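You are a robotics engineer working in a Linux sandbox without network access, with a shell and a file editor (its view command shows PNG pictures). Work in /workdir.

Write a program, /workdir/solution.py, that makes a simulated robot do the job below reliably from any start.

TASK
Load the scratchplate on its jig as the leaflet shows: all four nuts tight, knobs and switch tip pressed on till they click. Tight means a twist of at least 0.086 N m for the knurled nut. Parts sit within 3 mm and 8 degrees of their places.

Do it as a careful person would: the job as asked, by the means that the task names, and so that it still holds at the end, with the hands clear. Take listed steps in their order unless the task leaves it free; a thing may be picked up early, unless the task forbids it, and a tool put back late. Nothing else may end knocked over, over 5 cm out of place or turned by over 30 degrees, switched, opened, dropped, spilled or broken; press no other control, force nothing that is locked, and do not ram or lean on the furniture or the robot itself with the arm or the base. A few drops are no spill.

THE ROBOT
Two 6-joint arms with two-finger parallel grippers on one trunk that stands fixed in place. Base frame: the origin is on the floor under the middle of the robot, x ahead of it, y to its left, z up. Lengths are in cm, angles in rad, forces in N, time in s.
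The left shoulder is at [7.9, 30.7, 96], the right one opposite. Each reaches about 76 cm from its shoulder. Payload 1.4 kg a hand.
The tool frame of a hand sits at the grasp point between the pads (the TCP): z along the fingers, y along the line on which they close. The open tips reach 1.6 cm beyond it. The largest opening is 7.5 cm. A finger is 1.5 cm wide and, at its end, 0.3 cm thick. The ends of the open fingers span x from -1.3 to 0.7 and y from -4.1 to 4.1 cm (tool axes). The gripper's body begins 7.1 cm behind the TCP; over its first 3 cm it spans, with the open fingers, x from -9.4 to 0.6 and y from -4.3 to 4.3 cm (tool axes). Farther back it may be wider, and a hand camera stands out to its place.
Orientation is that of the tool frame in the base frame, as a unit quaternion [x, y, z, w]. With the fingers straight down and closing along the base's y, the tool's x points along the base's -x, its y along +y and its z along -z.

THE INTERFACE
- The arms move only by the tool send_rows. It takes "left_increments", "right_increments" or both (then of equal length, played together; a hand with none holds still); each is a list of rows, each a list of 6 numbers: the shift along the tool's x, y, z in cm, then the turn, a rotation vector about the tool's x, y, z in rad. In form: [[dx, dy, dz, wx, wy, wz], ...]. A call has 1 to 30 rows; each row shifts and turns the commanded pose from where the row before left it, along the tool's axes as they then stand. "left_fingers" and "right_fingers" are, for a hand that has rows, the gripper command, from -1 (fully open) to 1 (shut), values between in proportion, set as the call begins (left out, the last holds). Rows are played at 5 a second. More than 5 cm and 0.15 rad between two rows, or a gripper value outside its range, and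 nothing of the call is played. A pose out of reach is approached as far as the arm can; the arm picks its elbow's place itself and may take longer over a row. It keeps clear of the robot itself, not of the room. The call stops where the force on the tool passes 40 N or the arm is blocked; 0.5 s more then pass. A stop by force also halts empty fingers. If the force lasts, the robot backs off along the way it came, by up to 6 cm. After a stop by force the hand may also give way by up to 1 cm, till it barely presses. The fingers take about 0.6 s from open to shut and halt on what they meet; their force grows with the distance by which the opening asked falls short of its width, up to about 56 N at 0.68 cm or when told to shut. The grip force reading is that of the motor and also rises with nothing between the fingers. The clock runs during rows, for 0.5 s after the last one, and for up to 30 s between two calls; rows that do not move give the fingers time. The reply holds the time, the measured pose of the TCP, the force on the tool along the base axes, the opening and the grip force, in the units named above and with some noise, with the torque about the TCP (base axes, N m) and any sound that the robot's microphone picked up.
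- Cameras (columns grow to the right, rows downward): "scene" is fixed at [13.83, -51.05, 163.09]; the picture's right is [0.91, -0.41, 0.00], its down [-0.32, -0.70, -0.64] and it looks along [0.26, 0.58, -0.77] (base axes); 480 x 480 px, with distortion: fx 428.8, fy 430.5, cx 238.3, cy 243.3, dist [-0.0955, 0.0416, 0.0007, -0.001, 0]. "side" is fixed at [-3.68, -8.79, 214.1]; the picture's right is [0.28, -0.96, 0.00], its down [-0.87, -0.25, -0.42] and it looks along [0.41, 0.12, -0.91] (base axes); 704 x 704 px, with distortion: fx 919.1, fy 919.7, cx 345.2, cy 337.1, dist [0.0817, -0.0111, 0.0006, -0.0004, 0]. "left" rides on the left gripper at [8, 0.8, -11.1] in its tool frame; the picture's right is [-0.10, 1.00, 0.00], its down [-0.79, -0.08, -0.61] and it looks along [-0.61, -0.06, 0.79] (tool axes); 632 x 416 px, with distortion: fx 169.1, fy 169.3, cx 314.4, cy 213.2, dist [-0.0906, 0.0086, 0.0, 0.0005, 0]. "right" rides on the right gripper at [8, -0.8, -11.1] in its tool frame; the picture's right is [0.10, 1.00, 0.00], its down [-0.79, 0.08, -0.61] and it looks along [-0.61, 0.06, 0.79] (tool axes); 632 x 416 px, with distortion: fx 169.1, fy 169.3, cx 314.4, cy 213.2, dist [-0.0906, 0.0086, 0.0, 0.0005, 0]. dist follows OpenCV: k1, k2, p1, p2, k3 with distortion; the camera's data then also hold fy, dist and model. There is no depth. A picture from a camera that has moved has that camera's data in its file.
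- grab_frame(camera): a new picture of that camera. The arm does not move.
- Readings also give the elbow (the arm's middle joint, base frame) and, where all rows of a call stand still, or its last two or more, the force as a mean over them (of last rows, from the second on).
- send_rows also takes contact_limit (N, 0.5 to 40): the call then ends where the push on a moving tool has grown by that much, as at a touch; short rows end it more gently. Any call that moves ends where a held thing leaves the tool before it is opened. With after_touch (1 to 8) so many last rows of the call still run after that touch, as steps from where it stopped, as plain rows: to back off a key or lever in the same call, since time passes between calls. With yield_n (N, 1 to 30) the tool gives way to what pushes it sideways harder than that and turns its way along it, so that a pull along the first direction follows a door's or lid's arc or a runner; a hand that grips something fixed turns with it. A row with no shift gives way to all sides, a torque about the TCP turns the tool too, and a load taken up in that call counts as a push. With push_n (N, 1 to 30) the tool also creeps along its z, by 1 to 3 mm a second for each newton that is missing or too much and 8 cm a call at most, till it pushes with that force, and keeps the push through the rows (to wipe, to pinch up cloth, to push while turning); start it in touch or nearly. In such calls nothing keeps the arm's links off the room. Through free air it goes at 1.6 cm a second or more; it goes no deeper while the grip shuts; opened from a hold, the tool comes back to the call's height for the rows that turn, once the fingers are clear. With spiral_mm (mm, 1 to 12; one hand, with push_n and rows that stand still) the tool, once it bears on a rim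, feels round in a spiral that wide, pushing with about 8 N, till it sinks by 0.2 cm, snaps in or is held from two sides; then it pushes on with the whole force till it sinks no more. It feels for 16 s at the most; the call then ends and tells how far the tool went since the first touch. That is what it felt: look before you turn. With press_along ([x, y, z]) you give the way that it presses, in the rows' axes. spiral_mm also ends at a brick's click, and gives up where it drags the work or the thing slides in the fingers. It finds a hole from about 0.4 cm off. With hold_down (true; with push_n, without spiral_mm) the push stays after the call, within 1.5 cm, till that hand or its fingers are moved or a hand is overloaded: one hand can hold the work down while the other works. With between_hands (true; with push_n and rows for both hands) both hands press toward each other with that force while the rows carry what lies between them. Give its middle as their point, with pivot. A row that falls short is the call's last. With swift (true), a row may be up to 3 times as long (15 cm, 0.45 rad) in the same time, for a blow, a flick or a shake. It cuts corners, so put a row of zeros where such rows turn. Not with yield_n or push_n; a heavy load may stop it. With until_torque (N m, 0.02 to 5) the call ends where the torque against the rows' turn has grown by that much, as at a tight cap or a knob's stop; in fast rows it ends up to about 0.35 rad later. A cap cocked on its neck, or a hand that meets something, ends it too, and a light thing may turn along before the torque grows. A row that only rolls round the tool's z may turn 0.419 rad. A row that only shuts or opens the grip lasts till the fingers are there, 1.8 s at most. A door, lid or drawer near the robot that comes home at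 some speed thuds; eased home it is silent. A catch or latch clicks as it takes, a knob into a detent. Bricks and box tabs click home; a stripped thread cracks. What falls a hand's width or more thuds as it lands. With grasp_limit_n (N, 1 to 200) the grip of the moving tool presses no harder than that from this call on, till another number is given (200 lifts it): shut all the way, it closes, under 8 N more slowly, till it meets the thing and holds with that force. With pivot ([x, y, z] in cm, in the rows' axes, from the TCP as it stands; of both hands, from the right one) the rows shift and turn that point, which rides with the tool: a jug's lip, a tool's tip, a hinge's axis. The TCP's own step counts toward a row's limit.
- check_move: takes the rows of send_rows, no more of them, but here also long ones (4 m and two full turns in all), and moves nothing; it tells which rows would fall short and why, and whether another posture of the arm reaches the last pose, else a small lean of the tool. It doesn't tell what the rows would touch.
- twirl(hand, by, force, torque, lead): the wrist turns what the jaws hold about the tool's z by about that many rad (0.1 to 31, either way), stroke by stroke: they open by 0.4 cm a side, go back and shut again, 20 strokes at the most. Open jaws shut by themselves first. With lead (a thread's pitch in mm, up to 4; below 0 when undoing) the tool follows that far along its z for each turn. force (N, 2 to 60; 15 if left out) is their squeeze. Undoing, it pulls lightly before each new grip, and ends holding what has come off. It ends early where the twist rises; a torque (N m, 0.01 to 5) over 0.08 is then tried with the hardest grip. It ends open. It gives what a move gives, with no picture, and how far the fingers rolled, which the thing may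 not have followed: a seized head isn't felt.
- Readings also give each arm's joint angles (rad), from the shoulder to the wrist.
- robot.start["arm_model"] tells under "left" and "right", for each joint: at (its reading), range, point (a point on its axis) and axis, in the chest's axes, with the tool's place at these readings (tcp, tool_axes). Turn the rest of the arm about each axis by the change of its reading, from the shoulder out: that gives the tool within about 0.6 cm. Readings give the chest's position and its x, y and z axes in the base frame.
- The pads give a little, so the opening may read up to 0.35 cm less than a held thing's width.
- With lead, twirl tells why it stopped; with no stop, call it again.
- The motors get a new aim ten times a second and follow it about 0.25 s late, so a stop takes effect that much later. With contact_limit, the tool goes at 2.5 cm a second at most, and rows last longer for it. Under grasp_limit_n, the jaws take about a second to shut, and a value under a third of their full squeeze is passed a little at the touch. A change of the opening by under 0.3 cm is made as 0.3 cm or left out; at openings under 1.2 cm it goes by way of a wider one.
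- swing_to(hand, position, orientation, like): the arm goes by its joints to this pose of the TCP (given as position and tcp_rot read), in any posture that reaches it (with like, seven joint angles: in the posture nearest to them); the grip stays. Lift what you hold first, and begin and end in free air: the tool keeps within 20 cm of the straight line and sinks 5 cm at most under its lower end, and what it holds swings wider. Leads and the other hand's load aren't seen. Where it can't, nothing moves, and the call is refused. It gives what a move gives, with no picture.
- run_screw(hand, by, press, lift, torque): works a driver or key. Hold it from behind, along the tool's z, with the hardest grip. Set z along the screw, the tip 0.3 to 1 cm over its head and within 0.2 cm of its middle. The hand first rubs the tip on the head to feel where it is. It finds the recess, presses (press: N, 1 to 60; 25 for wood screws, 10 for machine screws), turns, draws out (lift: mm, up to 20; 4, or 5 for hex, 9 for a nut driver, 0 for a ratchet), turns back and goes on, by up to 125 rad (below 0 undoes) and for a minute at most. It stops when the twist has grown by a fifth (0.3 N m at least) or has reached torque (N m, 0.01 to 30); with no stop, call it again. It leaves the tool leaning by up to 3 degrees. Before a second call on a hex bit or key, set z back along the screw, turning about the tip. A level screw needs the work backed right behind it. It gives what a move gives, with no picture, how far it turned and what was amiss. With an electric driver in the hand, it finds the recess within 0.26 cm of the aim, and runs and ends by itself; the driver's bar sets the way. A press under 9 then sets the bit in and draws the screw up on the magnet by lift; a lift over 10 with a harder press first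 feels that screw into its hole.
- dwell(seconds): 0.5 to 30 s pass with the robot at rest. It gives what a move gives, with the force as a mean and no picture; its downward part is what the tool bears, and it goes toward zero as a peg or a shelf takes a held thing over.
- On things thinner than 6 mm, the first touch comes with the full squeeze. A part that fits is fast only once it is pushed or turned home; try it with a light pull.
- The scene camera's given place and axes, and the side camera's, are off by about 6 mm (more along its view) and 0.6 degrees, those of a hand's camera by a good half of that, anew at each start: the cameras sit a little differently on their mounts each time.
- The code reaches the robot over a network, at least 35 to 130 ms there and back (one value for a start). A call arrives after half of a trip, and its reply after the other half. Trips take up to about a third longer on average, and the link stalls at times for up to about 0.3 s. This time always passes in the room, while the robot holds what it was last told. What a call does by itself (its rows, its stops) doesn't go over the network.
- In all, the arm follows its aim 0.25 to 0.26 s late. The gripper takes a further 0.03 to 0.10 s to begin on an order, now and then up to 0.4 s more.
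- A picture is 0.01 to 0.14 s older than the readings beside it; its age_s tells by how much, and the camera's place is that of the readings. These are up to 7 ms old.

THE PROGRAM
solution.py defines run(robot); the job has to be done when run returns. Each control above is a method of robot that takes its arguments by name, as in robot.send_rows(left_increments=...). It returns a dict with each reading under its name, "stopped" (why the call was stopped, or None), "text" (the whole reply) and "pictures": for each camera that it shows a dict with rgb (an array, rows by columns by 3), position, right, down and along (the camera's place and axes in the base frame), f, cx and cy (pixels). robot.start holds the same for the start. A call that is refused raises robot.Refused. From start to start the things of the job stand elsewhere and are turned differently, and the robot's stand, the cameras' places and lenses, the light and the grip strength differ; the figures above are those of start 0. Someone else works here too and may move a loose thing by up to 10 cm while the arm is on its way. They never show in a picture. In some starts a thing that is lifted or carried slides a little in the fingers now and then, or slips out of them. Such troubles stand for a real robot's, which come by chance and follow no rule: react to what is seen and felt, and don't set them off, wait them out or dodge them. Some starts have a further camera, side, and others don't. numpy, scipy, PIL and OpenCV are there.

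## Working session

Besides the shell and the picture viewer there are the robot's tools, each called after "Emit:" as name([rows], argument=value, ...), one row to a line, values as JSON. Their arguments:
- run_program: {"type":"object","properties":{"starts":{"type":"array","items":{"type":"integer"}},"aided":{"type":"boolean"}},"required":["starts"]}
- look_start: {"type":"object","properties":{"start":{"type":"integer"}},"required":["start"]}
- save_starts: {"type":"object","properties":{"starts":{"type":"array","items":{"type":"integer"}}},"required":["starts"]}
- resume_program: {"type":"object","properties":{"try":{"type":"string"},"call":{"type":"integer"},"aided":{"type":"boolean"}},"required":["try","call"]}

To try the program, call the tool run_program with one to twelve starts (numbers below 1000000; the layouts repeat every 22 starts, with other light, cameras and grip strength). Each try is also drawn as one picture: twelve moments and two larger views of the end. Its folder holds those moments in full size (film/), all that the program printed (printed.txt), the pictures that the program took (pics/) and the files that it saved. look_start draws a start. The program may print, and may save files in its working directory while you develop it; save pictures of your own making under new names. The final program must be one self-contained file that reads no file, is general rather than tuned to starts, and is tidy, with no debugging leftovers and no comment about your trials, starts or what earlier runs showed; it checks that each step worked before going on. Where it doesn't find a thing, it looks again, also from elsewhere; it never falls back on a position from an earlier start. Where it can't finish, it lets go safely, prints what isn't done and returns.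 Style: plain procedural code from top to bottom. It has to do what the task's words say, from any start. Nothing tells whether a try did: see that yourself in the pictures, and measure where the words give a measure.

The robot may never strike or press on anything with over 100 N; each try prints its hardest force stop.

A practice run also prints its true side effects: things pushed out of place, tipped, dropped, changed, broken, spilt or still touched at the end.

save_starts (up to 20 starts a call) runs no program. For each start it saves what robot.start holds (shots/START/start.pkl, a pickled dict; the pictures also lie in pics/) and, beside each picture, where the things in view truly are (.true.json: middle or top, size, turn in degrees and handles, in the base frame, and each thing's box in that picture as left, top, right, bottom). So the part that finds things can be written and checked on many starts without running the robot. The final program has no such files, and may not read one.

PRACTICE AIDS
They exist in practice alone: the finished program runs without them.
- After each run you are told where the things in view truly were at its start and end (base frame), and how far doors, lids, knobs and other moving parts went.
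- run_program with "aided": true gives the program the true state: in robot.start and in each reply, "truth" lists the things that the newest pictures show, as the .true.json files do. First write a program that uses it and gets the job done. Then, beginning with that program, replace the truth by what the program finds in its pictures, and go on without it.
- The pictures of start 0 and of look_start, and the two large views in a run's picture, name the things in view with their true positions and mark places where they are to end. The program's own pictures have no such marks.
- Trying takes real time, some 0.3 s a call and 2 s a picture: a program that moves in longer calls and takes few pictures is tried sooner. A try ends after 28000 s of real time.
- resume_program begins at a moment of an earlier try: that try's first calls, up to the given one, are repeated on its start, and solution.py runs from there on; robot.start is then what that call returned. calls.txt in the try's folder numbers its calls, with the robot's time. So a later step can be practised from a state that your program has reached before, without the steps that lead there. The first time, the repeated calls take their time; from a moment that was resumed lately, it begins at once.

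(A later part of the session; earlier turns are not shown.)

Emit:
run_program(starts=[0,3,18,23,26,28,27,30,31,34,38,42], aided=true)

```text
start 0: the program ran to its end; ended at 521 s after 285 calls; force stops 0; side effects: pg coil1 is still touched; picture: runs/019_start0/film.png
truly, at the start (base frame, cm): single-coil pickup middle [38.9, 47.7, 75.0], turned -37.0 degrees; pickup cap middle [41.1, 28.5, 74.9], turned -99.0 degrees; single-coil pickup middle [42.5, 39.0, 75.0], turned -104.0 degrees; pickup cap middle [39.8, 21.6, 74.9], turned 75.0 degrees; single-coil pickup middle [42.1, 33.4, 75.0], turned -90.0 degrees; pickup cap middle [49.3, 24.5, 74.9], turned 7.0 degrees; toggle switch middle [54.9, 17.8, 76.5], turned -1.0 degrees; potentiometer middle [45.4, 5.1, 75.8], turned 20.0 degrees; potentiometer middle [45.3, -3.5, 75.8], turned 79.0 degrees; output jack middle [48.1, 12.9, 75.5], turned 170.0 degrees; tortoiseshell scratchplate middle [59.8, 1.2, 75.3], turned -90.0 degrees; knurled nut middle [39.1, 13.6, 75.5], turned -90.0 degrees; knurled nut middle [39.1, 9.8, 75.5], turned -90.0 degrees; knurled nut middle [39.1, 6.0, 75.5], turned -90.0 degrees; knurled nut middle [39.1, 2.2, 75.5], turned -90.0 degrees; dome knob middle [43.5, -8.3, 74.9], turned -59.0 degrees
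truly, at the end (base frame, cm): single-coil pickup middle [38.9, 47.7, 75.0], turned -37.0 degrees; pickup cap middle [38.2, 28.9, 74.9], turned -99.0 degrees; single-coil pickup middle [62.6, 40.6, 77.5], turned -91.0 degrees; pickup cap middle [39.8, 21.6, 74.9], turned 75.0 degrees; single-coil pickup middle [42.1, 33.4, 75.0], turned -90.0 degrees; pickup cap middle [49.3, 24.5, 74.9], turned 7.0 degrees; toggle switch middle [54.9, 17.8, 76.5], turned -1.0 degrees; potentiometer middle [45.4, 5.1, 75.8], turned 20.0 degrees; potentiometer middle [45.3, -3.5, 75.8], turned 79.0 degrees; output jack middle [48.1, 12.9, 75.5], turned 170.0 degrees; tortoiseshell scratchplate middle [59.8, 1.2, 75.3], turned -90.0 degrees; knurled nut middle [39.1, 13.6, 75.5], turned -90.0 degrees; knurled nut middle [39.1, 9.8, 75.5], turned -90.0 degrees; knurled nut middle [39.1, 6.0, 75.5], turned -90.0 degrees; knurled nut middle [39.1, 2.2, 75.5], turned -90.0 degrees; dome knob middle [43.5, -8.3, 74.9], turned -59.0 degrees
                                                                                    ^^^^^^^^^^^^^^^^^^^^^^^^^^^^^^^^^^^^
RuntimeError: dev time limit

start 3: the program ran to its end; ended at 520 s after 289 calls; force stops 0; side effects: pg coil1 is still touched; picture: runs/019_start3/film.png
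truly, at the start (base frame, cm): single-coil pickup middle [37.1, 36.4, 75.0], turned -79.0 degrees; pickup cap middle [31.3, 14.0, 74.9], turned 174.0 degrees; single-coil pickup middle [35.6, 31.3, 75.0], turned -87.0 degrees; pickup cap middle [37.3, 14.0, 74.9], turned -90.0 degrees; single-coil pickup middle [39.7, 26.7, 75.0], turned -89.0 degrees; pickup cap middle [34.6, 21.6, 74.9], turned 108.0 degrees; toggle switch middle [44.4, 33.7, 76.5], turned -103.0 degrees; potentiometer middle [41.0, -11.8, 75.8], turned 18.0 degrees; potentiometer middle [39.3, 3.6, 75.8], turned 166.0 degrees; output jack middle [40.9, 9.4, 75.5], turned -63.0 degrees; tortoiseshell scratchplate middle [54.8, -8.8, 75.3], turned -90.0 degrees; knurled nut middle [34.1, 3.6, 75.5], turned -90.0 degrees; knurled nut middle [34.1, -0.2, 75.5], turned -90.0 degrees; knurled nut middle [34.1, -4.0, 75.5], turned -90.0 degrees; knurled nut middle [34.1, -7.8, 75.5], turned -90.0 degrees; dome knob middle [33.1, -18.6, 74.9], turned -99.0 degrees
truly, at the end (base frame, cm): single-coil pickup middle [37.1, 36.4, 75.0], turned -79.0 degrees; pickup cap middle [31.3, 14.0, 74.9], turned 174.0 degrees; single-coil pickup middle [57.6, 30.6, 77.4], turned -90.0 degrees; pickup cap middle [37.3, 14.0, 74.9], turned -90.0 degrees; single-coil pickup middle [39.7, 26.7, 75.0], turned -89.0 degrees; pickup cap middle [40.3, 17.2, 74.9], turned 89.0 degrees; toggle switch middle [44.4, 33.7, 76.5], turned -103.0 degrees; potentiometer middle [41.0, -11.8, 75.8], turned 18.0 degrees; potentiometer middle [39.3, 3.6, 75.8], turned 166.0 degrees; output jack middle [40.9, 9.4, 75.5], turned -63.0 degrees; tortoiseshell scratchplate middle [54.8, -8.8, 75.3], turned -90.0 degrees; knurled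 nut middle [34.1, 3.6, 75.5], turned -90.0 degrees; knurled nut middle [34.1, -0.2, 75.5], turned -90.0 degrees; knurled nut middle [34.1, -4.0, 75.5], turned -90.0 degrees; knurled nut middle [34.1, -7.8, 75.5], turned -90.0 degrees; dome knob middle [33.1, -18.6, 74.9], turned -99.0 degrees
                                                                                    ^^^^^^^^^^^^^^^^^^^^^^^^^^^^^^^^^^^^
RuntimeError: dev time limit

start 18: the program ran to its end; ended at 118 s after 76 calls; force stops 0; side effects: none; picture: runs/019_start18/film.png
truly, at the start (base frame, cm): single-coil pickup middle [17.4, 45.9, 75.0], turned 83.0 degrees; pickup cap middle [9.6, 52.9, 74.9], turned -146.0 degrees; single-coil pickup middle [15.2, 63.7, 75.0], turned 134.0 degrees; pickup cap middle [25.6, 40.7, 74.9], turned -40.0 degrees; single-coil pickup middle [30.5, 45.5, 75.0], turned -133.0 degrees; pickup cap middle [29.8, 36.3, 74.9], turned -50.0 degrees; toggle switch middle [38.4, 40.3, 76.5], turned 92.0 degrees; potentiometer middle [47.4, 49.8, 75.8], turned 8.0 degrees; potentiometer middle [49.4, 24.2, 75.8], turned -38.0 degrees; output jack middle [41.7, 29.4, 75.5], turned -61.0 degrees; tortoiseshell scratchplate middle [61.2, 39.5, 75.3], turned -37.0 degrees; knurled nut middle [32.2, 30.2, 75.5], turned -45.0 degrees; knurled nut middle [34.9, 27.5, 75.5], turned -45.0 degrees; knurled nut middle [37.5, 24.8, 75.5], turned -45.0 degrees; knurled nut middle [40.2, 22.1, 75.5], turned -45.0 degrees; dome knob middle [42.7, 13.0, 74.9], turned 129.0 degrees
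truly, at the end (base frame, cm): single-coil pickup middle [17.4, 45.9, 75.0], turned 83.0 degrees; pickup cap middle [9.6, 52.9, 74.9], turned -146.0 degrees; single-coil pickup middle [15.2, 63.7, 75.0], turned 134.0 degrees; pickup cap middle [25.6, 40.7, 74.9], turned -40.0 degrees; single-coil pickup middle [30.5, 45.5, 75.0], turned -133.0 degrees; pickup cap middle [29.8, 36.3, 74.9], turned -50.0 degrees; toggle switch middle [38.4, 40.3, 76.5], turned 92.0 degrees; potentiometer middle [47.4, 49.8, 75.8], turned 8.0 degrees; potentiometer middle [49.4, 24.2, 75.8], turned -38.0 degrees; output jack middle [41.7, 29.4, 75.5], turned -61.0 degrees; tortoiseshell scratchplate middle [61.2, 39.5, 75.3], turned -37.0 degrees; knurled nut middle [32.2, 30.2, 75.5], turned -45.0 degrees; knurled nut middle [34.9, 27.5, 75.5], turned -45.0 degrees; knurled nut middle [37.5, 24.8, 75.5], turned -45.0 degrees; knurled nut middle [40.2, 22.1, 75.5], turned -45.0 degrees; dome knob middle [42.7, 13.0, 74.9], turned 129.0 degrees
Stopped because the pickup could not be put in its place. Not done: pickup, pickup, pickup, cap, cap, cap, pot, pot, jack, switch, plate, nut, nut, nut, nut, tip, knob, knob.

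start 23: the simulator could not run this start; take another

start 26: the simulator could not run this start; take another

start 28: the program ran to its end; ended at 521 s after 277 calls; force stops 0; side effects: pg coil0 is still touched; picture: runs/019_start28/film.png
truly, at the start (base frame, cm): single-coil pickup middle [43.5, 37.0, 75.0], turned -13.0 degrees; pickup cap middle [49.6, 17.9, 74.9], turned 82.0 degrees; single-coil pickup middle [47.0, 28.4, 75.0], turned -93.0 degrees; pickup cap middle [70.3, 7.6, 74.9], turned 68.0 degrees; single-coil pickup middle [47.9, 22.8, 75.0], turned 94.0 degrees; pickup cap middle [43.3, 10.9, 74.9], turned 127.0 degrees; toggle switch middle [49.7, 34.6, 76.5], turned 90.0 degrees; potentiometer middle [55.2, 7.2, 75.8], turned -30.0 degrees; potentiometer middle [49.1, 1.5, 75.8], turned -13.0 degrees; output jack middle [43.5, -20.7, 75.5], turned -116.0 degrees; tortoiseshell scratchplate middle [64.0, -8.9, 75.3], turned -90.0 degrees; knurled nut middle [44.1, 3.6, 75.5], turned -90.0 degrees; knurled nut middle [44.1, -0.2, 75.5], turned -90.0 degrees; knurled nut middle [44.1, -4.0, 75.5], turned -90.0 degrees; knurled nut middle [44.1, -7.8, 75.5], turned -90.0 degrees; dome knob middle [51.5, -13.0, 74.9], turned -144.0 degrees
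truly, at the end (base frame, cm): single-coil pickup middle [67.2, 30.5, 77.8], turned -90.0 degrees; pickup cap middle [49.6, 17.9, 74.9], turned 82.0 degrees; single-coil pickup middle [47.0, 28.4, 75.0], turned -93.0 degrees; pickup cap middle [70.3, 7.6, 74.9], turned 68.0 degrees; single-coil pickup middle [47.9, 22.8, 75.0], turned 94.0 degrees; pickup cap middle [43.3, 10.9, 74.9], turned 127.0 degrees; toggle switch middle [49.7, 34.6, 76.5], turned 90.0 degrees; potentiometer middle [55.2, 7.2, 75.8], turned -30.0 degrees; potentiometer middle [49.1, 1.5, 75.8], turned -13.0 degrees; output jack middle [43.5, -20.7, 75.5], turned -116.0 degrees; tortoiseshell scratchplate middle [64.0, -8.9, 75.3], turned -90.0 degrees; knurled nut middle [44.1, 3.6, 75.5], turned -90.0 degrees; knurled nut middle [44.1, -0.2, 75.5], turned -90.0 degrees; knurled nut middle [44.1, -4.0, 75.5], turned -90.0 degrees; knurled nut middle [44.1, -7.8, 75.5], turned -90.0 degrees; dome knob middle [51.5, -13.0, 74.9], turned -144.0 degrees
                                                                                    ^^^^^^^^^^^^^^^^^^^^^^^^^^^^^^^^^^^^
RuntimeError: dev time limit

start 27: the program ran to its end; ended at 264 s after 156 calls; force stops 0; side effects: none; picture: runs/019_start27/film.png
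truly, at the start (base frame, cm): single-coil pickup middle [44.3, 34.4, 75.0], turned -160.0 degrees; pickup cap middle [42.6, 19.7, 74.9], turned -69.0 degrees; single-coil pickup middle [38.7, 31.5, 75.0], turned 2.0 degrees; pickup cap middle [43.3, 14.2, 74.9], turned -95.0 degrees; single-coil pickup middle [39.7, 8.7, 75.0], turned 72.0 degrees; pickup cap middle [35.6, 20.8, 74.9], turned -175.0 degrees; toggle switch middle [45.2, 26.1, 76.5], turned 57.0 degrees; potentiometer middle [47.7, -3.0, 75.8], turned 70.0 degrees; potentiometer middle [41.5, -17.2, 75.8], turned 111.0 degrees; output jack middle [60.7, 6.9, 75.5], turned -117.0 degrees; tortoiseshell scratchplate middle [59.8, -8.8, 75.3], turned -90.0 degrees; knurled nut middle [39.1, 3.6, 75.5], turned -90.0 degrees; knurled nut middle [39.1, -0.2, 75.5], turned -90.0 degrees; knurled nut middle [39.1, -4.0, 75.5], turned -90.0 degrees; knurled nut middle [39.1, -7.8, 75.5], turned -90.0 degrees; dome knob middle [47.5, 3.4, 74.9], turned 46.0 degrees
truly, at the end (base frame, cm): single-coil pickup middle [44.3, 34.4, 75.0], turned -160.0 degrees; pickup cap middle [42.6, 19.7, 74.9], turned -69.0 degrees; single-coil pickup middle [38.7, 31.5, 75.0], turned 2.0 degrees; pickup cap middle [43.3, 14.2, 74.9], turned -95.0 degrees; single-coil pickup middle [62.2, 30.5, 77.2], turned 90.0 degrees; pickup cap middle [35.6, 20.8, 74.9], turned -175.0 degrees; toggle switch middle [45.2, 26.1, 76.5], turned 57.0 degrees; potentiometer middle [47.7, -3.0, 75.8], turned 70.0 degrees; potentiometer middle [41.5, -17.2, 75.8], turned 111.0 degrees; output jack middle [60.7, 6.9, 75.5], turned -117.0 degrees; tortoiseshell scratchplate middle [59.8, -8.8, 75.3], turned -90.0 degrees; knurled nut middle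 [39.1, 3.6, 75.5], turned -90.0 degrees; knurled nut middle [39.1, -0.2, 75.5], turned -90.0 degrees; knurled nut middle [39.1, -4.0, 75.5], turned -90.0 degrees; knurled nut middle [39.1, -7.8, 75.5], turned -90.0 degrees; dome knob middle [47.5, 3.4, 74.9], turned 46.0 degrees
Stopped because the pickup could not be put in its place. Not done: pickup, pickup, pickup, cap, cap, cap, pot, pot, jack, switch, plate, nut, nut, nut, nut, tip, knob, knob.

start 30: the program ran to its end; ended at 520 s after 277 calls; force stops 0; side effects: pg coil2 is still touched; picture: runs/019_start30/film.png
truly, at the start (base frame, cm): single-coil pickup middle [38.3, 41.4, 75.0], turned -11.0 degrees; pickup cap middle [25.5, 22.7, 74.9], turned -11.0 degrees; single-coil pickup middle [29.1, 43.4, 75.0], turned 88.0 degrees; pickup cap middle [33.0, 19.4, 74.9], turned -106.0 degrees; single-coil pickup middle [37.3, 27.9, 75.0], turned -3.0 degrees; pickup cap middle [35.0, 14.7, 74.9], turned -83.0 degrees; toggle switch middle [30.6, 25.3, 76.5], turned -31.0 degrees; potentiometer middle [23.8, 32.1, 75.8], turned 3.0 degrees; potentiometer middle [37.8, 8.5, 75.8], turned -67.0 degrees; output jack middle [35.9, 3.5, 75.5], turned 72.0 degrees; tortoiseshell scratchplate middle [52.1, -2.6, 75.3], turned -97.0 degrees; knurled nut middle [29.1, 8.6, 75.5], turned -90.0 degrees; knurled nut middle [29.1, 4.8, 75.5], turned -90.0 degrees; knurled nut middle [29.1, 1.0, 75.5], turned -90.0 degrees; knurled nut middle [29.1, -2.8, 75.5], turned -90.0 degrees; dome knob middle [24.7, -4.7, 74.9], turned -170.0 degrees
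truly, at the end (base frame, cm): single-coil pickup middle [38.3, 41.4, 75.0], turned -11.0 degrees; pickup cap middle [25.5, 22.7, 74.9], turned -11.0 degrees; single-coil pickup middle [29.1, 43.4, 75.0], turned 88.0 degrees; pickup cap middle [33.0, 19.4, 74.9], turned -106.0 degrees; single-coil pickup middle [52.3, 35.6, 77.2], turned -90.0 degrees; pickup cap middle [35.0, 14.7, 74.9], turned -83.0 degrees; toggle switch middle [30.6, 25.3, 76.5], turned -31.0 degrees; potentiometer middle [23.8, 32.1, 75.8], turned 3.0 degrees; potentiometer middle [37.8, 8.5, 75.8], turned -67.0 degrees; output jack middle [35.9, 3.5, 75.5], turned 72.0 degrees; tortoiseshell scratchplate middle [52.1, -2.6, 75.3], turned -97.0 degrees; knurled nut middle [29.1, 8.6, 75.5], turned -90.0 degrees; knurled nut middle [29.1, 4.8, 75.5], turned -90.0 degrees; knurled nut middle [29.1, 1.0, 75.5], turned -90.0 degrees; knurled nut middle [29.1, -2.8, 75.5], turned -90.0 degrees; dome knob middle [24.7, -4.7, 74.9], turned -170.0 degrees
                                                                                    ^^^^^^^^^^^^^^^^^^^^^^^^^^^^^^^^^^^^
RuntimeError: dev time limit

start 31: the simulator could not run this start; take another

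start 34: the program ran to its end; ended at 646 s after 344 calls; force stops 0; side effects: pg coil0 is still touched; picture: runs/019_start34/film.png
truly, at the start (base frame, cm): single-coil pickup middle [47.2, 41.6, 75.0], turned -130.0 degrees; pickup cap middle [46.4, 26.3, 74.9], turned 111.0 degrees; single-coil pickup middle [46.2, 33.4, 75.0], turned -92.0 degrees; pickup cap middle [44.2, 19.5, 74.9], turned -66.0 degrees; single-coil pickup middle [53.6, 2.8, 75.0], turned 7.0 degrees; pickup cap middle [48.8, 11.2, 74.9], turned 177.0 degrees; toggle switch middle [53.8, -13.8, 76.5], turned -9.0 degrees; potentiometer middle [53.6, 27.1, 75.8], turned -162.0 degrees; potentiometer middle [49.0, -5.3, 75.8], turned 177.0 degrees; output jack middle [41.5, 12.8, 75.5], turned -76.0 degrees; tortoiseshell scratchplate middle [66.3, -2.5, 75.3], turned -94.0 degrees; knurled nut middle [44.1, 8.6, 75.5], turned -90.0 degrees; knurled nut middle [44.1, 4.8, 75.5], turned -90.0 degrees; knurled nut middle [44.1, 1.0, 75.5], turned -90.0 degrees; knurled nut middle [44.1, -2.8, 75.5], turned -90.0 degrees; dome knob middle [53.9, -6.7, 74.9], turned 101.0 degrees
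truly, at the end (base frame, cm): single-coil pickup middle [67.7, 24.2, 77.6], turned 90.0 degrees; pickup cap middle [46.4, 26.3, 74.9], turned 111.0 degrees; single-coil pickup middle [67.2, 29.9, 77.2], turned -90.0 degrees; pickup cap middle [44.2, 19.5, 74.9], turned -66.0 degrees; single-coil pickup middle [67.2, 35.6, 77.2], turned 90.0 degrees; pickup cap middle [48.8, 11.2, 74.9], turned 177.0 degrees; toggle switch middle [53.8, -13.8, 76.5], turned -9.0 degrees; potentiometer middle [53.6, 27.1, 75.8], turned -162.0 degrees; potentiometer middle [49.0, -5.3, 75.8], turned 177.0 degrees; output jack middle [41.5, 12.8, 75.5], turned -76.0 degrees; tortoiseshell scratchplate middle [66.3, -2.5, 75.3], turned -94.0 degrees; knurled nut middle [44.1, 8.6, 75.5], turned -90.0 degrees; knurled nut middle [44.1, 4.8, 75.5], turned -90.0 degrees; knurled nut middle [44.1, 1.0, 75.5], turned -90.0 degrees; knurled nut middle [44.1, -2.8, 75.5], turned -90.0 degrees; dome knob middle [53.9, -6.7, 74.9], turned 101.0 degrees
                                                                                    ^^^^^^^^^^^^^^^^^^^^^^^^^^^^^^^^^^^^
RuntimeError: dev time limit

start 38: the simulator could not run this start; take another

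start 42: the program ran to its end; ended at 1334 s after 688 calls; force stops 0; side effects: none; picture: runs/019_start42/film.png
truly, at the start (base frame, cm): single-coil pickup middle [53.1, 44.2, 75.0], turned -101.0 degrees; pickup cap middle [48.4, 23.0, 74.9], turned -79.0 degrees; single-coil pickup middle [46.2, 33.7, 75.0], turned -93.0 degrees; pickup cap middle [45.1, 18.2, 74.9], turned -87.0 degrees; single-coil pickup middle [47.3, 28.6, 75.0], turned -102.0 degrees; pickup cap middle [47.5, 14.1, 74.9], turned -92.0 degrees; toggle switch middle [58.5, 11.8, 76.5], turned -78.0 degrees; potentiometer middle [50.4, 8.1, 75.8], turned -21.0 degrees; potentiometer middle [48.6, 0.9, 75.8], turned -106.0 degrees; output jack middle [50.9, -14.0, 75.5], turned -15.0 degrees; tortoiseshell scratchplate middle [62.9, -3.2, 75.3], turned -90.0 degrees; knurled nut middle [44.1, 8.6, 75.5], turned -90.0 degrees; knurled nut middle [44.1, 4.8, 75.5], turned -90.0 degrees; knurled nut middle [44.1, 1.0, 75.5], turned -90.0 degrees; knurled nut middle [44.1, -2.8, 75.5], turned -90.0 degrees; dome knob middle [46.8, -13.9, 74.9], turned -67.0 degrees
truly, at the end (base frame, cm): single-coil pickup middle [67.3, 24.4, 77.2], turned -90.0 degrees; pickup cap middle [67.2, 35.5, 77.4], turned -90.0 degrees; single-coil pickup middle [67.3, 35.5, 77.2], turned -90.0 degrees; pickup cap middle [67.3, 24.3, 77.4], turned -91.0 degrees; single-coil pickup middle [67.2, 29.9, 77.2], turned -90.0 degrees; pickup cap middle [67.3, 29.9, 77.4], turned -90.0 degrees; toggle switch middle [59.9, 32.8, 77.5], turned -90.0 degrees; potentiometer middle [59.6, 23.2, 77.9], turned -90.0 degrees; potentiometer middle [59.6, 28.0, 78.0], turned -90.0 degrees; output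 jack middle [61.1, 18.5, 76.9], turned 90.0 degrees; tortoiseshell scratchplate middle [64.9, 28.2, 78.2], turned -91.0 degrees; knurled nut middle [44.1, 8.6, 75.5], turned -90.0 degrees; knurled nut middle [44.1, 4.8, 75.5], turned -90.0 degrees; knurled nut middle [44.1, 1.0, 75.5], turned -90.0 degrees; knurled nut middle [44.1, -2.8, 75.5], turned -90.0 degrees; dome knob middle [46.8, -13.9, 74.9], turned -67.0 degrees
Stopped because the plate does not go down. Not done: plate, nut, nut, nut, nut, tip, knob, knob.
```

```bash
cd /workdir; head -32 runs/019_start0/out.txt | cut -c1-200; echo; head -8 runs/019_start18/out.txt | cut -c1-200; ls runs/019_start23 runs/019_start26; tail -n 3 runs/019_start23/out.txt | cut -c1-200
```

```text
[42 47s] plan pickup left True -0.28
[44 54s] pick pickup left [-0.236  0.5   -0.   ]
[45 54s]   fit 0.71 0.487 [-0.043 -0.04   0.    -0.    -0.     0.002] (156, 161)
[47 61s]   lag [-0.082 -0.049  0.025  0.001  0.     0.003] width 1.37 1.39 27.1 ('T', [-17.3, 6.0], -104.0, 0, [0.0, 1.9])
[48 61s]   held 0.556 [ 0.091 -0.01  -0.074 -0.004  0.002  0.001] (111, 120)
[52 71s]   slid? 0.607 0.628 [-0.3   -0.    -0.225 -0.    -0.3    0.   ] [2.311 7.601 3.78 ] ('T', [2.3, 7.6], -90.0, 0, [3.7, 5.6])
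[55 79s]   align [ 0.094  0.018 -0.145 -0.    -0.001  0.001] (287, 293)
[58 84s]   align [ 0.063  0.063 -0.109  0.002  0.002  0.002] (288, 293)
[61 88s]   align [-0.087 -0.033  0.222 -0.001  0.    -0.001] (293, 301)
[63 92s]   first [ 0.013  0.006  0.078 -0.001  0.002  0.002] (307, 314) ('T', [2.5, 7.6], -90.0, 0, [2.2, 4.2])
[68 100s]   sits? 0.608 0.708 [0.08 0.   0.3  0.   0.   0.  ] ('T', [2.4, 7.6], -90.0, 0, [2.2, 4.1])
[68 100s] plan pickup left True -0.28
[69 103s] pick pickup left [-0.   0.5  0. ]
[70 103s]   fit 0.723 0.572 [ 0.069 -0.008  0.     0.     0.     0.006] (292, 295)
[72 109s]   lag [-0.014  0.022 -0.055 -0.001 -0.     0.001] width 1.33 1.39 27.2 ('T', [2.4, 7.5], -90.0, 1, [2.3, 4.2])
[73 109s]   held 0.569 [ 0.041  0.045  0.056 -0.006  0.002 -0.002] (292, 296)
[75 112s]   slid? 0.6 0.656 [-0.3    0.    -0.375  0.    -0.3    0.   ] [2.378 7.532 3.711] ('T', [2.5, 7.5], -90.0, 1, [3.5, 5.4])
[78 118s]   align [ 0.021 -0.015  0.034  0.001 -0.    -0.002] (290, 296)
[80 121s]   first [-0.59  -0.042  0.557  0.002  0.022 -0.003] (286, 295) ('T', [3.1, 7.6], -91.0, 1, [2.4, 4.6])
[82 127s]     rub 0.07 0.477 [-0.274 -0.011 -0.203]
[83 131s]     rub 0.14 0.512 [-0.101  0.002 -0.038]
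[84 131s]   rubbed [-0.242  0.043  0.618  0.001 -0.001  0.014] (290, 298) ('T', [2.8, 7.5], -90.0, 1, [2.6, 4.5])
[86 133s]   slid? 0.646 0.663 [ 0.3  0.  -0.3  0.   0.  -0. ] [2.612 7.535 2.826] ('T', [2.7, 7.5], -90.0, 1, [2.6, 4.6])
[89 137s]   align [-0.024 -0.004  0.149  0.003  0.     0.005] (297, 302)
[91 141s]   first [ 0.106 -0.045  0.226  0.002 -0.003  0.003] (290, 296) ('T', [2.5, 7.6], -90.0, 0, [2.2, 4.1])
[93 146s]     rub 0.08 0.135 [0.139 0.022 0.133]
[94 150s]     rub 0.15 0.087 [0.212 0.018 0.047]
[95 154s]     rub 0.22 0.13 [ 0.304 -0.038 -0.045]
[96 157s]     rub 0.15 0.114 [0.213 0.077 0.011]
[97 157s]   rubbed [ 0.107 -0.006  0.241  0.004 -0.009  0.011] (300, 305) ('T', [2.5, 7.5], -90.0, 0, [2.2, 4.2])
[99 160s]   slid? 0.7 0.709 [ 0.3  0.  -0.3 -0.   0.   0. ] [2.387 7.594 2.664] ('T', [2.5, 7.5], -90.0, 1, [2.4, 4.4])
[102 164s]   align [-0.042  0.119  0.035  0.001  0.     0.001] (297, 303)

[42 56s] plan pickup left True -1.357
[43 56s]   TEXT send_rows left hand out of reach, approached as far as the arm can: row 28 (row 28: the arm would meet the robot's body; short by 0.4 cm and 0.052 rad)
[43 62s] BLOCKED the arm was stopped on its way
[44 64s] plan pickup left True -1.357
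[45 64s]   TEXT send_rows left hand out of reach, approached as far as the arm can: row 1 (row 1: the arm would meet the robot's body; short by 1.1 cm and 0.052 rad)
[45 66s] BLOCKED the arm was stopped on its way
[46 68s] plan pickup left True -1.357
[47 68s]   TEXT send_rows left hand out of reach, approached as far as the arm can: row 2 (row 2: the arm would meet the robot's body; short by 2.8 cm and 0.07 rad)
runs/019_start23:
out.txt
pics
printed.txt
solution.py

runs/019_start26:
out.txt
pics
printed.txt
solution.py
```

```bash
cd /workdir; grep -v "align\|rub \|held\|  fit\|plan " runs/019_start42/out.txt | sed "s/  */ /g; s/('T', //" | cut -c1-150 | awk 'NR>0' | head -150
```

```text
[43 52s] pick pickup left [-0.048 0.7 0. ]
[46 58s] lag [ 0.122 -0.014 -0.029 -0.001 0.001 0.003] width 1.38 1.39 28.7 [-18.6, 5.6], -93.0, 0, [0.0, 1.9])
[50 66s] slid? 0.647 0.651 [ 0.225 0. -0. 0. 0. -0. ] [2.557 7.653 3.914] [2.5, 7.6], -90.0, 0, [3.9, 5.8])
[60 82s] first [ 0.073 -0.001 0.157 0.001 -0.006 0.002] (326, 339) [2.4, 7.6], -90.0, 0, [2.3, 4.3])
[64 92s] rubbed [ 0.01 -0.11 0.038 0. 0.001 -0. ] (323, 335) [2.4, 7.6], -89.0, 0, [2.2, 4.1])
[69 99s] sits? 0.601 0.67 [-0.08 0.04 0.3 0. 0. 0. ] [2.4, 7.6], -89.0, 0, [2.2, 4.1])
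[69 99s] CK pickup
[71 110s] pick pickup left [-0.198 0.7 0. ]
[74 116s] lag [ 0.02 0.056 -0.007 0. -0.003 0.001] width 1.38 1.39 28.0 [-17.5, 0.5], -102.0, 0, [0.0, 1.9])
[78 124s] slid? 0.656 0.659 [ 0.3 0. -0.075 -0. -0. -0. ] [2.429 1.97 3.761] [2.3, 2.0], -90.0, 0, [3.7, 5.7])
[89 142s] first [-0.076 0.016 0.053 0.003 0.004 0.002] (299, 307) [2.4, 2.0], -90.0, 0, [2.2, 4.2])
[94 149s] sits? 0.58 0.641 [ 0.08 -0.04 0.3 0. 0. 0. ] [2.4, 2.0], -90.0, 0, [2.2, 4.1])
[94 149s] CK pickup
[96 158s] pick pickup left [-0.224 0.092 0.402]
[99 164s] lag [ 0.062 -0.081 -0.343 0.013 0.001 -0. ] width 1.45 1.39 26.6 [-11.7, 16.2], -101.0, 12, [0.0, 2.4])
[102 169s] slid? 0.657 0.658 [ 0.075 0. -0.15 -0. 0. 0. ] [-14.566 2.036 0.524] [-14.5, 1.9], -92.0, 5, [0.0, 2.2])
[107 183s] pick pickup left [-0. 0.7 0. ]
[110 189s] lag [ 0.081 0.069 0.017 -0.003 -0.004 0.002] width 1.4 1.39 27.2 [-14.5, 2.0], -91.0, 0, [0.0, 1.9])
[115 198s] slid? 0.608 0.618 [ 0.375 0. -0.075 0. -0. -0. ] [ 2.397 -3.597 3.761] [2.3, -3.6], -90.0, 0, [3.7, 5.7])
[126 216s] first [-0.017 0.015 0.047 0.001 0.005 0.001] (274, 277) [2.4, -3.6], -90.0, 0, [2.2, 4.2])
[131 223s] sits? 0.587 0.608 [0.08 0. 0.3 0. 0. 0. ] [2.4, -3.6], -90.0, 0, [2.2, 4.1])
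[131 223s] CK pickup
[133 232s] pick cap left [0.187 0.7 0. ]
[136 238s] lag [-0.073 0.02 0.023 0.001 -0.003 -0.001] width 1.78 1.84 17.7 [-16.4, -5.0], -80.0, 1, [0.0, 1.9])
[139 244s] slid? 0.463 0.461 [-0.075 0. 0.075 -0. -0. -0. ] [2.438 7.6 5.268] [2.4, 7.6], -90.0, 1, [5.2, 7.1])
[144 253s] first [-0.115 -0.051 1.028 0.002 0. 0.001] (277, 280) [2.3, 7.5], -90.0, 1, [3.4, 5.3])
[146 257s] down [ 0.067 -0.027 0.058 0. -0. 0.001] (264, 274) [2.5, 7.5], -90.0, 1, [2.4, 4.3])
[151 265s] sits? 0.493 0.513 [-0.08 0. 0.2 0. 0. 0. ] [2.5, 7.5], -90.0, 0, [2.4, 4.3])
[151 265s] CK cap
[152 273s] pick cap left [-0.041 0.7 -0. ]
[155 279s] lag [-0.089 0.032 0.016 0.001 0.003 -0.002] width 1.77 1.84 16.5 [-17.3, -13.9], -92.0, 0, [0.0, 1.9])
[158 286s] slid? 0.508 0.508 [ 0.15 -0. 0. 0. -0. -0. ] [2.604 1.998 5.428] [2.6, 2.0], -90.0, 0, [5.4, 7.2])
[163 295s] first [ 0.625 -0.078 1.775 0.001 -0.026 -0.001] (265, 269) [3.1, 1.9], -90.0, 1, [4.1, 6.0])
[167 304s] rubbed [ 0.192 0.038 1.697 -0.002 -0.002 0.016] (264, 269) [2.7, 2.0], -89.0, 1, [4.0, 6.0])
[169 306s] slid? 0.492 0.495 [ 0.15 0. -0. 0. 0. 0. ] [2.376 2. 4.215] [2.4, 2.0], -90.0, 1, [4.1, 6.1])
[180 326s] first [-0.002 0.075 1.148 -0.002 0.001 -0.002] (269, 274) [2.5, 2.0], -90.0, 1, [3.5, 5.4])
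[182 330s] down [ 0.012 -0.026 0.113 0. 0.001 -0. ] (261, 269) [2.5, 1.9], -90.0, 1, [2.4, 4.4])
[187 337s] sits? 0.421 0.518 [-0.08 0.04 0.2 0. 0. 0. ] [2.5, 2.0], -90.0, 0, [2.4, 4.3])
[188 341s] pick cap left [0. 0.7 0. ]
[191 346s] lag [ 0.038 -0.095 -0.036 0. 0.003 -0.001] width 1.77 1.84 17.3 [2.5, 2.0], -90.0, 0, [2.4, 4.3])
[194 350s] slid? 0.352 0.461 [ 0.3 0. -0.3 0. -0. 0. ] [2.38 2.081 5.189] [2.6, 2.0], -90.0, 1, [4.7, 6.7])
[205 367s] first [ 0.473 0.051 1.673 -0.001 -0.016 0.001] (263, 268) [3.1, 2.0], -90.0, 8, [3.2, 6.0])
[208 373s] rubbed [-0.026 0.006 1.225 -0. 0.003 0.002] (279, 283) [2.5, 2.0], -90.0, 10, [2.6, 5.7])
[210 378s] down [ 0.027 -0.002 0.904 0.006 -0.003 0.002] (278, 279) [2.5, 2.0], -90.0, 8, [2.4, 5.3])
[213 382s] slid? 0.36 0.443 [-0.9 0. -0.825 0. -0.15 0. ] [2.302 1.975 3.854] [2.4, 1.9], -90.0, 5, [3.2, 5.7])
[224 399s] first [ 0.043 0.054 1.597 0.002 -0.002 -0. ] (271, 275) [2.6, 2.0], -90.0, 5, [3.3, 5.8])
[227 405s] rubbed [-0.041 -0.002 1.247 -0.001 0.003 0.001] (283, 286) [2.4, 2.0], -90.0, 6, [3.0, 5.5])
[229 410s] down [ 0.054 0.015 0.427 -0.001 -0.001 0.002] (278, 280) [2.5, 2.0], -90.0, 2, [2.4, 4.5])
[232 414s] slid? 0.431 0.471 [ 0.225 0. -0.225 -0. 0. -0. ] [2.401 2.02 4.161] [2.4, 2.0], -90.0, 2, [3.7, 5.9])
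[237 422s] first [-0.06 0.052 0.995 -0.004 0.001 -0.001] (279, 286) [2.4, 2.1], -90.0, 2, [3.0, 5.1])
[239 427s] down [ 0.056 0.028 0.385 -0.001 0. -0.003] (278, 280) [2.5, 2.0], -90.0, 1, [2.4, 4.4])
[242 431s] slid? 0.446 0.486 [ 0.3 -0. -0.3 0. 0. 0. ] [2.428 2.045 4.124] [2.4, 2.0], -90.0, 2, [3.7, 5.8])
[248 442s] slid? 0.593 0.662 [ 0.225 0. -0.3 -0. 0. -0. ] [-18.155 -2.951 0.592] [-18.2, -3.0], -90.0, 2, [0.2, 2.3])
[253 454s] pick cap left [-0.005 0.7 -0. ]
[256 459s] lag [-0.132 -0.046 -0.058 -0. -0. 0.002] width 1.77 1.84 17.5 [-17.5, -3.0], -90.0, 0, [0.0, 1.8])
[260 467s] slid? 0.463 0.465 [ 0.15 -0. 0. 0. -0. -0. ] [2.439 1.983 5.17 ] [2.4, 2.0], -90.0, 0, [5.1, 7.0])
[270 482s] first [ 0.431 0.008 1.715 0.002 -0.02 0.002] (264, 270) [2.9, 2.0], -90.0, 0, [4.1, 6.0])
[273 488s] rubbed [-0.014 0.019 1.255 0.001 0.003 0.001] (275, 280) [2.4, 1.9], -90.0, 2, [3.5, 5.6])
[275 493s] down [ 0.123 0.002 0.149 0.006 -0.007 0.002] (267, 268) [2.5, 1.9], -90.0, 2, [2.4, 4.5])
[280 500s] sits? 0.474 0.489 [-0.08 -0.08 0.2 0. 0. 0. ] [2.5, 1.9], -90.0, 0, [2.4, 4.3])
[280 500s] CK cap
[282 509s] pick cap left [ 0.057 0.7 -0. ]
[285 515s] lag [ 0.063 0.069 -0.065 0. -0. -0.001] width 1.77 1.84 17.4 [-19.7, -9.9], -87.0, 0, [0.0, 1.9])
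[288 520s] slid? 0.432 0.444 [ 0.3 0. -0.075 0. 0. -0. ] [ 2.499 -3.696 5.457] [2.4, -3.7], -90.0, 0, [5.4, 7.3])
[293 529s] first [-0.067 0.023 1.031 -0.004 0. 0.003] (269, 278) [2.4, -3.6], -90.0, 1, [3.3, 5.2])
[295 533s] down [ 0.067 0.058 0.206 -0.001 -0.011 0.001] (251, 260) [2.5, -3.6], -90.0, 0, [2.4, 4.3])
[300 540s] sits? 0.394 0.527 [-0.08 0.04 0.2 0. 0. 0. ] [2.5, -3.6], -90.0, 0, [2.4, 4.3])
[301 543s] pick cap left [0. 0.7 0. ]
[304 549s] lag [ 0.028 0.03 0.109 -0.002 0.002 -0. ] width 1.77 1.84 17.5 [2.5, -3.7], -90.0, 0, [2.5, 4.3])
[308 554s] slid? 0.438 0.441 [ 0.3 0. -0.075 0. -0. 0. ] [ 2.666 -3.596 5.51 ] [2.9, -3.7], -90.0, 1, [5.4, 7.3])
[313 562s] first [ 0.472 0.046 1.86 -0.005 -0.018 0.002] (263, 266) [3.1, -3.6], -90.0, 1, [4.1, 6.1])
[317 572s] rubbed [ 0.167 0.016 1.794 -0. -0.001 0.015] (269, 273) [2.9, -3.6], -89.0, 0, [4.1, 6.0])
[319 574s] slid? 0.458 0.474 [ 0.3 -0. -0.075 0. -0. -0. ] [ 2.626 -3.642 4.225] [2.8, -3.7], -90.0, 0, [4.1, 6.0])
[327 587s] first [ 0.493 -0.085 1.842 -0. -0.017 0.002] (261, 267) [3.2, -3.7], -90.0, 1, [4.1, 6.1])
[333 603s] rubbed [ 0.24 -0.062 1.789 -0. -0.001 0.017] (270, 273) [2.9, -3.7], -89.0, 0, [4.1, 6.0])
[335 605s] slid? 0.452 0.466 [ 0.3 -0. -0.075 -0. 0. -0. ] [ 2.578 -3.714 4.223] [2.8, -3.8], -90.0, 0, [4.1, 6.0])
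[340 613s] first [ 0.536 -0.028 1.825 -0.002 -0.015 0.006] (260, 263) [3.2, -3.7], -90.0, 0, [4.1, 6.0])
[347 634s] rubbed [-0.063 -0.092 1.017 0.003 0.002 -0.002] (268, 276) [2.4, -3.7], -90.0, 2, [3.2, 5.3])
[349 638s] down [ 0.011 -0.068 0.225 -0.003 0.001 -0.001] (257, 268) [2.5, -3.7], -90.0, 1, [2.4, 4.5])
[354 646s] sits? 0.405 0.5 [-0.08 -0.04 0.2 0. 0. 0. ] [2.5, -3.7], -90.0, 0, [2.4, 4.3])
[355 649s] pick cap left [0. 0.7 0. ]
[358 655s] lag [-0.092 0.038 0.074 0.002 0.001 -0.001] width 1.77 1.84 16.9 [2.5, -3.7], -90.0, 0, [2.4, 4.3])
[361 658s] slid? 0.424 0.438 [ 0.3 -0. -0.075 0. 0. 0. ] [ 2.571 -3.61 5.291] [2.8, -3.6], -89.0, 0, [5.1, 7.0])
[366 666s] first [ 0.601 -0.004 1.772 -0.001 -0.027 0.005] (259, 262) [3.3, -3.6], -89.0, 1, [4.0, 6.0])
[370 675s] rubbed [ 0.263 -0.041 1.68 0.002 -0.005 0.019] (259, 263) [2.9, -3.7], -88.0, 2, [3.8, 6.0])
[372 677s] slid? 0.326 0.452 [ 0.825 0. -1.2 0. 0.3 -0. ] [ 2.475 -3.698 4.139] [2.7, -3.7], -89.0, 3, [3.8, 6.1])
[374 684s] slid? 0.222 0.315 [-0.975 0. 0.375 0. -0.15 -0. ] [-18.006 -4.956 0.653] [-18.7, -4.9], -90.0, 15, [0.7, 4.3])
[379 696s] pick cap left [-0.019 0.7 0. ]
[381 700s] pick cap left [-0.006 0.7 -0. ]
[384 705s] lag [-0.011 -0.015 0.041 -0. -0.001 0.002] width 1.77 1.84 17.8 [-19.3, -5.0], -90.0, 0, [0.0, 1.8])
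[387 711s] slid? 0.431 0.44 [ 0.15 0. -0.15 0. 0. 0. ] [ 2.391 -3.703 5.447] [2.4, -3.7], -90.0, 0, [5.3, 7.1])
[398 728s] first [-0.134 0.013 0.967 0.005 0.005 0.002] (269, 274) [2.4, -3.6], -90.0, 0, [3.2, 5.1])
[400 732s] down [ 0.033 -0.044 0.2 0.003 -0.008 -0. ] (246, 255) [2.5, -3.7], -90.0, 0, [2.4, 4.3])
[405 740s] sits? 0.492 0.486 [-0.08 -0.04 0.2 0. 0. 0. ] [2.5, -3.7], -90.0, 0, [2.4, 4.3])
[405 740s] CK cap
[408 750s] pick pot left [-0.685 0.4 0. ]
[411 755s] lag [ 0.166 -0.013 0.14 0.002 -0.001 -0.001] width 2.27 2.38 49.7 [-16.5, -27.0], -115.0, 1, [0.0, 3.7])
[416 765s] slid? 0.205 0.241 [ 0.9 -0. -0.675 -0. 0. 0. ] [-4.648 0.092 3.874] [-5.4, 0.3], -98.0, 1, [3.9, 7.6])
[420 772s] first [ 0.131 -0.002 0.452 0. -0.003 0.002] (239, 248) [-5.4, 0.2], -99.0, 0, [2.6, 6.3])
[424 781s] rubbed [ 0.274 0.069 0.446 0.004 -0.004 0.09 ] (244, 250) [-5.3, 0.2], -94.0, 1, [2.6, 6.3])
[427 784s] slid? 0.242 0.26 [ 0.3 -0. -0.225 -0. -0. 0. ] [-4.747 -0.064 2.725] [-5.5, 0.1], -99.0, 1, [2.7, 6.5])
[431 790s] first [ 0.188 0.018 0.45 -0.001 -0.008 0.003] (240, 245) [-5.4, 0.2], -99.0, 0, [2.6, 6.3])
[437 808s] rubbed [ 0.358 0.021 0.438 -0.004 -0.005 0.105] (247, 255) [-5.2, 0.1], -94.0, 0, [2.6, 6.3])
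[440 811s] slid? 0.256 0.268 [ 0.3 0. -0.225 -0. 0. -0. ] [-4.914 -0.136 2.818] [-5.7, 0.0], -100.0, 1, [2.8, 6.6])
[447 822s] first [-0.026 0.092 0.437 0.005 -0.002 0.004] (238, 243) [-5.6, 0.2], -99.0, 1, [2.6, 6.3])
[455 847s] rubbed [ 0.355 -0.197 0.433 -0. -0.009 -0.076] (242, 250) [-5.2, 0.0], -104.0, 1, [2.6, 6.3])
[458 850s] slid? 0.271 0.281 [ 0.3 0. -0.225 -0. -0. -0. ] [-4.869 0.082 2.736] [-5.6, 0.2], -100.0, 1, [2.7, 6.5])
[466 865s] slid? 0.236 0.254 [-0.3 0. 0.225 -0. -0. -0. ] [-18.002 -4.928 0.636] [-18.8, -4.9], -86.0, 1, [0.7, 4.4])
[471 878s] pick pot left [-0.156 0.4 0. ]
[474 884s] lag [0.02 0.052 0.084 0.002 0. 0.003] width 2.27 2.38 49.9 [-19.1, -5.1], -95.0, 0, [0.0, 3.7])
[477 888s] slid? 0.226 0.251 [ 0.975 -0. -0.675 0. -0.15 -0. ] [-4.884 -0.107 3.786] [-5.5, 0.0], -98.0, 1, [3.8, 7.5])
[482 897s] first [ 0.065 0.051 0.51 0.001 -0.006 0.006] (238, 243) [-5.4, 0.1], -97.0, 0, [2.6, 6.3])
[486 906s] rubbed [0.048 0.101 0.504 0.008 0.006 0.089] (242, 247) [-5.4, 0.1], -93.0, 1, [2.6, 6.3])
[489 909s] slid? 0.248 0.259 [-0.3 -0. 0.225 -0. -0. -0. ] [-4.884 0.063 2.807] [-5.5, 0.2], -98.0, 1, [2.8, 6.5])
[499 924s] first [ 0.097 -0.071 0.486 0.003 -0.005 0.005] (242, 248) [-5.4, 0.0], -98.0, 1, [2.5, 6.3])
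[504 938s] rubbed [-0.006 -0.125 0.077 -0.001 0.001 0.001] (239, 244) [-5.2, 0.0], -95.0, 2, [2.1, 5.9])
[509 945s] sits? 0.254 0.262 [-0.04 0.08 0.3 0. 0. 0. ] [-5.2, 0.0], -93.0, 0, [2.1, 5.8])
[509 945s] CK pot
[512 954s] pick pot left [0.811 0.4 0. ]
[515 960s] lag [ 0.026 0.092 -0.037 -0.002 0.002 0.005] width 2.29 2.38 49.9 [-14.5, -20.0], -26.0, 1, [0.0, 3.7])
[518 965s] slid? 0.354 0.364 [ 0.3 0. -0.225 -0. 0. 0. ] [-4.757 -4.689 3.829] [-5.5, -4.6], -92.0, 1, [3.8, 7.6])
[526 978s] first [ 0.121 0.077 0.492 -0.002 -0.004 0.004] (229, 234) [-5.4, -4.6], -92.0, 1, [2.6, 6.3])
[530 987s] rubbed [ 0.144 -0.032 0.421 -0.003 -0. 0.088] (221, 226) [-5.4, -4.8], -88.0, 2, [2.5, 6.3])
[533 991s] slid? 0.352 0.372 [ 0.3 -0. -0.225 -0. 0. 0. ] [-4.805 -4.674 2.944] [-5.5, -4.6], -93.0, 2, [2.9, 6.7])
[544 1008s] first [ 0.086 -0.061 0.433 0.001 -0.006 -0. ] (231, 237) [-5.5, -4.8], -94.0, 2, [2.5, 6.3])
[550 1025s] rubbed [-0.001 0.032 0.035 -0.001 0.001 0. ] (216, 218) [-5.2, -4.8], -87.0, 2, [2.1, 5.9])
[555 1033s] sits? 0.28 0.268 [-0.08 0. 0.2 0. 0.105 0. ] [-5.3, -4.8], -89.0, 0, [2.1, 5.8])
[555 1033s] CK pot
[556 1038s] pick jack left [-0.998 0.75 0. ]
[559 1043s] lag [-0.104 0.019 -0.164 -0. 0.006 0.001] width 0.77 0.91 49.5 [-13.9, -42.1], -14.0, 1, [0.0, 3.2])
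[563 1052s] slid? 0.462 0.548 [ 0.9 0. -0.225 0. 0.15 0. ] [-3.637 -9.552 3.804] [-3.9, -9.7], 88.0, 1, [3.9, 7.0])
[568 1060s] first [ 0.198 0.137 0.761 0.006 -0.015 0.007] (170, 176) [-3.7, -9.5], 88.0, 1, [2.2, 5.4])
[570 1064s] down [ 0.215 0.138 -0.072 0.009 -0.007 0.007] (156, 168) [-3.7, -9.5], 88.0, 1, [1.4, 4.5])
[575 1071s] sits? 0.37 0.344 [-0.08 -0.08 0.2 0. 0. 0. ] [-3.7, -9.5], 88.0, 0, [1.4, 4.5])
[575 1071s] CK jack
[577 1077s] pick switch left [ 0.178 0.5 -0. ]
[580 1082s] lag [-0.254 0.091 -0.225 -0.006 0.006 -0.001] width 1.7 1.76 27.3 [-6.3, -16.3], -80.0, 0, [0.0, 5.0])
[583 1088s] slid? 0.356 0.362 [ 0.3 -0. -0.15 -0. -0. -0. ] [-4.745 4.746 3.908] [-4.9, 4.7], -91.0, 0, [3.9, 8.9])
[589 1097s] first [ 0.003 -0.03 1.157 0. -0.001 0.004] (179, 182) [-4.9, 4.8], -90.0, 0, [2.2, 7.2])
[591 1101s] down [-0.069 -0.047 -0.046 -0.004 0.006 0.005] (168, 172) [-4.9, 4.8], -90.0, 1, [1.0, 6.0])
[596 1109s] sits? 0.241 0.233 [0.04 0.04 0.2 0. 0. 0. ] [-4.9, 4.7], -90.0, 0, [1.0, 6.0])
[596 1109s] CK switch
[598 1116s] pick plate left [-0.007 0.85 -0. ]
[601 1121s] lag [-0.124 0.091 -0.119 -0.002 0.005 -0.004] width 3.52 3.68 38.8 [-1.9, -31.3], -91.0, 0, [1.2, 1.5])
[606 1131s] plate 0.679 [-0.132 0.014 2.865 0.001 0.003 -0.001] 0.139 4.593 (105, 107) [-0.1, 0.3], -90.0, 0, [6.2, 6.7])
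[609 1136s] plate 0.677 [-0.033 0.086 2.519 0.003 -0.002 0.001] 0.091 4.594 (87, 96) [0.0, 0.3], -90.0, 0, [5.9, 6.3])
[611 1139s] plate 0.672 [ 0.063 -0.178 1.912 -0.002 -0. -0.002] 0.183 4.593 (60, 66) [0.1, 0.1], -90.0, 0, [5.3, 5.7])
[613 1143s] plate 0.624 [ 0.177 0.094 1.052 -0.001 -0.006 0.003] 0.207 4.589 (49, 58) [0.2, 0.4], -90.0, 0, [4.5, 4.8])
[620 1155s] laid 0.579 [ 0.173 0.074 0.88 -0.004 0.025 -0.003] 1.02 [0.2, 0.4], -90.0, 1, [4.2, 4.8])
[627 1175s] laid 0.659 [ 0.147 -0.054 0.684 0.028 0.049 -0.02 ] 1.051 [0.2, 0.2], -91.0, 4, [3.3, 5.3])
```

```bash
cd /workdir; for d in runs/019_*; do echo $d $(ls $d/pics | wc -l) $(tail -n 1 $d/out.txt | cut -c1-60) $(stat -c %y $d/solution.py $d/out.txt $d/printed.txt| cut -c12-19) $(wc -c < $d/printed.txt); done; ls -la --time-style=full-iso runs/019_start23/pics | tail -n 2; free -m; dmesg 2>/dev/null | tail -n 5
```

```text
runs/019_start0 192 [285 519s] real 1730.846 14:36:11 15:05:04 15:05:04 151
runs/019_start18 40 [76 118s] real 1218.103 14:36:11 14:56:31 14:56:28 175
runs/019_start23 40 14:36:37 14:36:38 14:36:38 0
runs/019_start26 40 14:37:02 14:37:03 14:37:03 0
runs/019_start27 104 [156 264s] real 1414.14 14:36:12 14:59:47 14:59:37 175
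runs/019_start28 188 [277 519s] real 1703.254 14:37:09 15:05:33 15:05:33 151
runs/019_start3 200 [289 516s] real 1733.126 14:37:08 15:06:03 15:06:03 151
runs/019_start30 194 [277 518s] real 1764.612 14:36:12 15:05:38 15:05:38 151
runs/019_start31 40 14:37:09 14:37:10 14:37:09 0
runs/019_start34 228 [344 643s] real 1872.563 14:36:34 15:07:48 15:07:48 151
runs/019_start38 40 14:36:37 14:36:39 14:36:38 0
runs/019_start42 438 [688 1334s] real 2726.138 14:36:38 15:22:05 15:22:02 98
-rw-r--r-- 1 agent agent    269 1970-01-01 00:00:00.000000000 +0000 049_left.json
-rw-r--r-- 1 agent agent 384374 1970-01-01 00:00:00.000000000 +0000 049_left.png
               total        used        free      shared  buff/cache   available
Mem:            3984         346        3417          13         446        3638
Swap:              0           0           0
```

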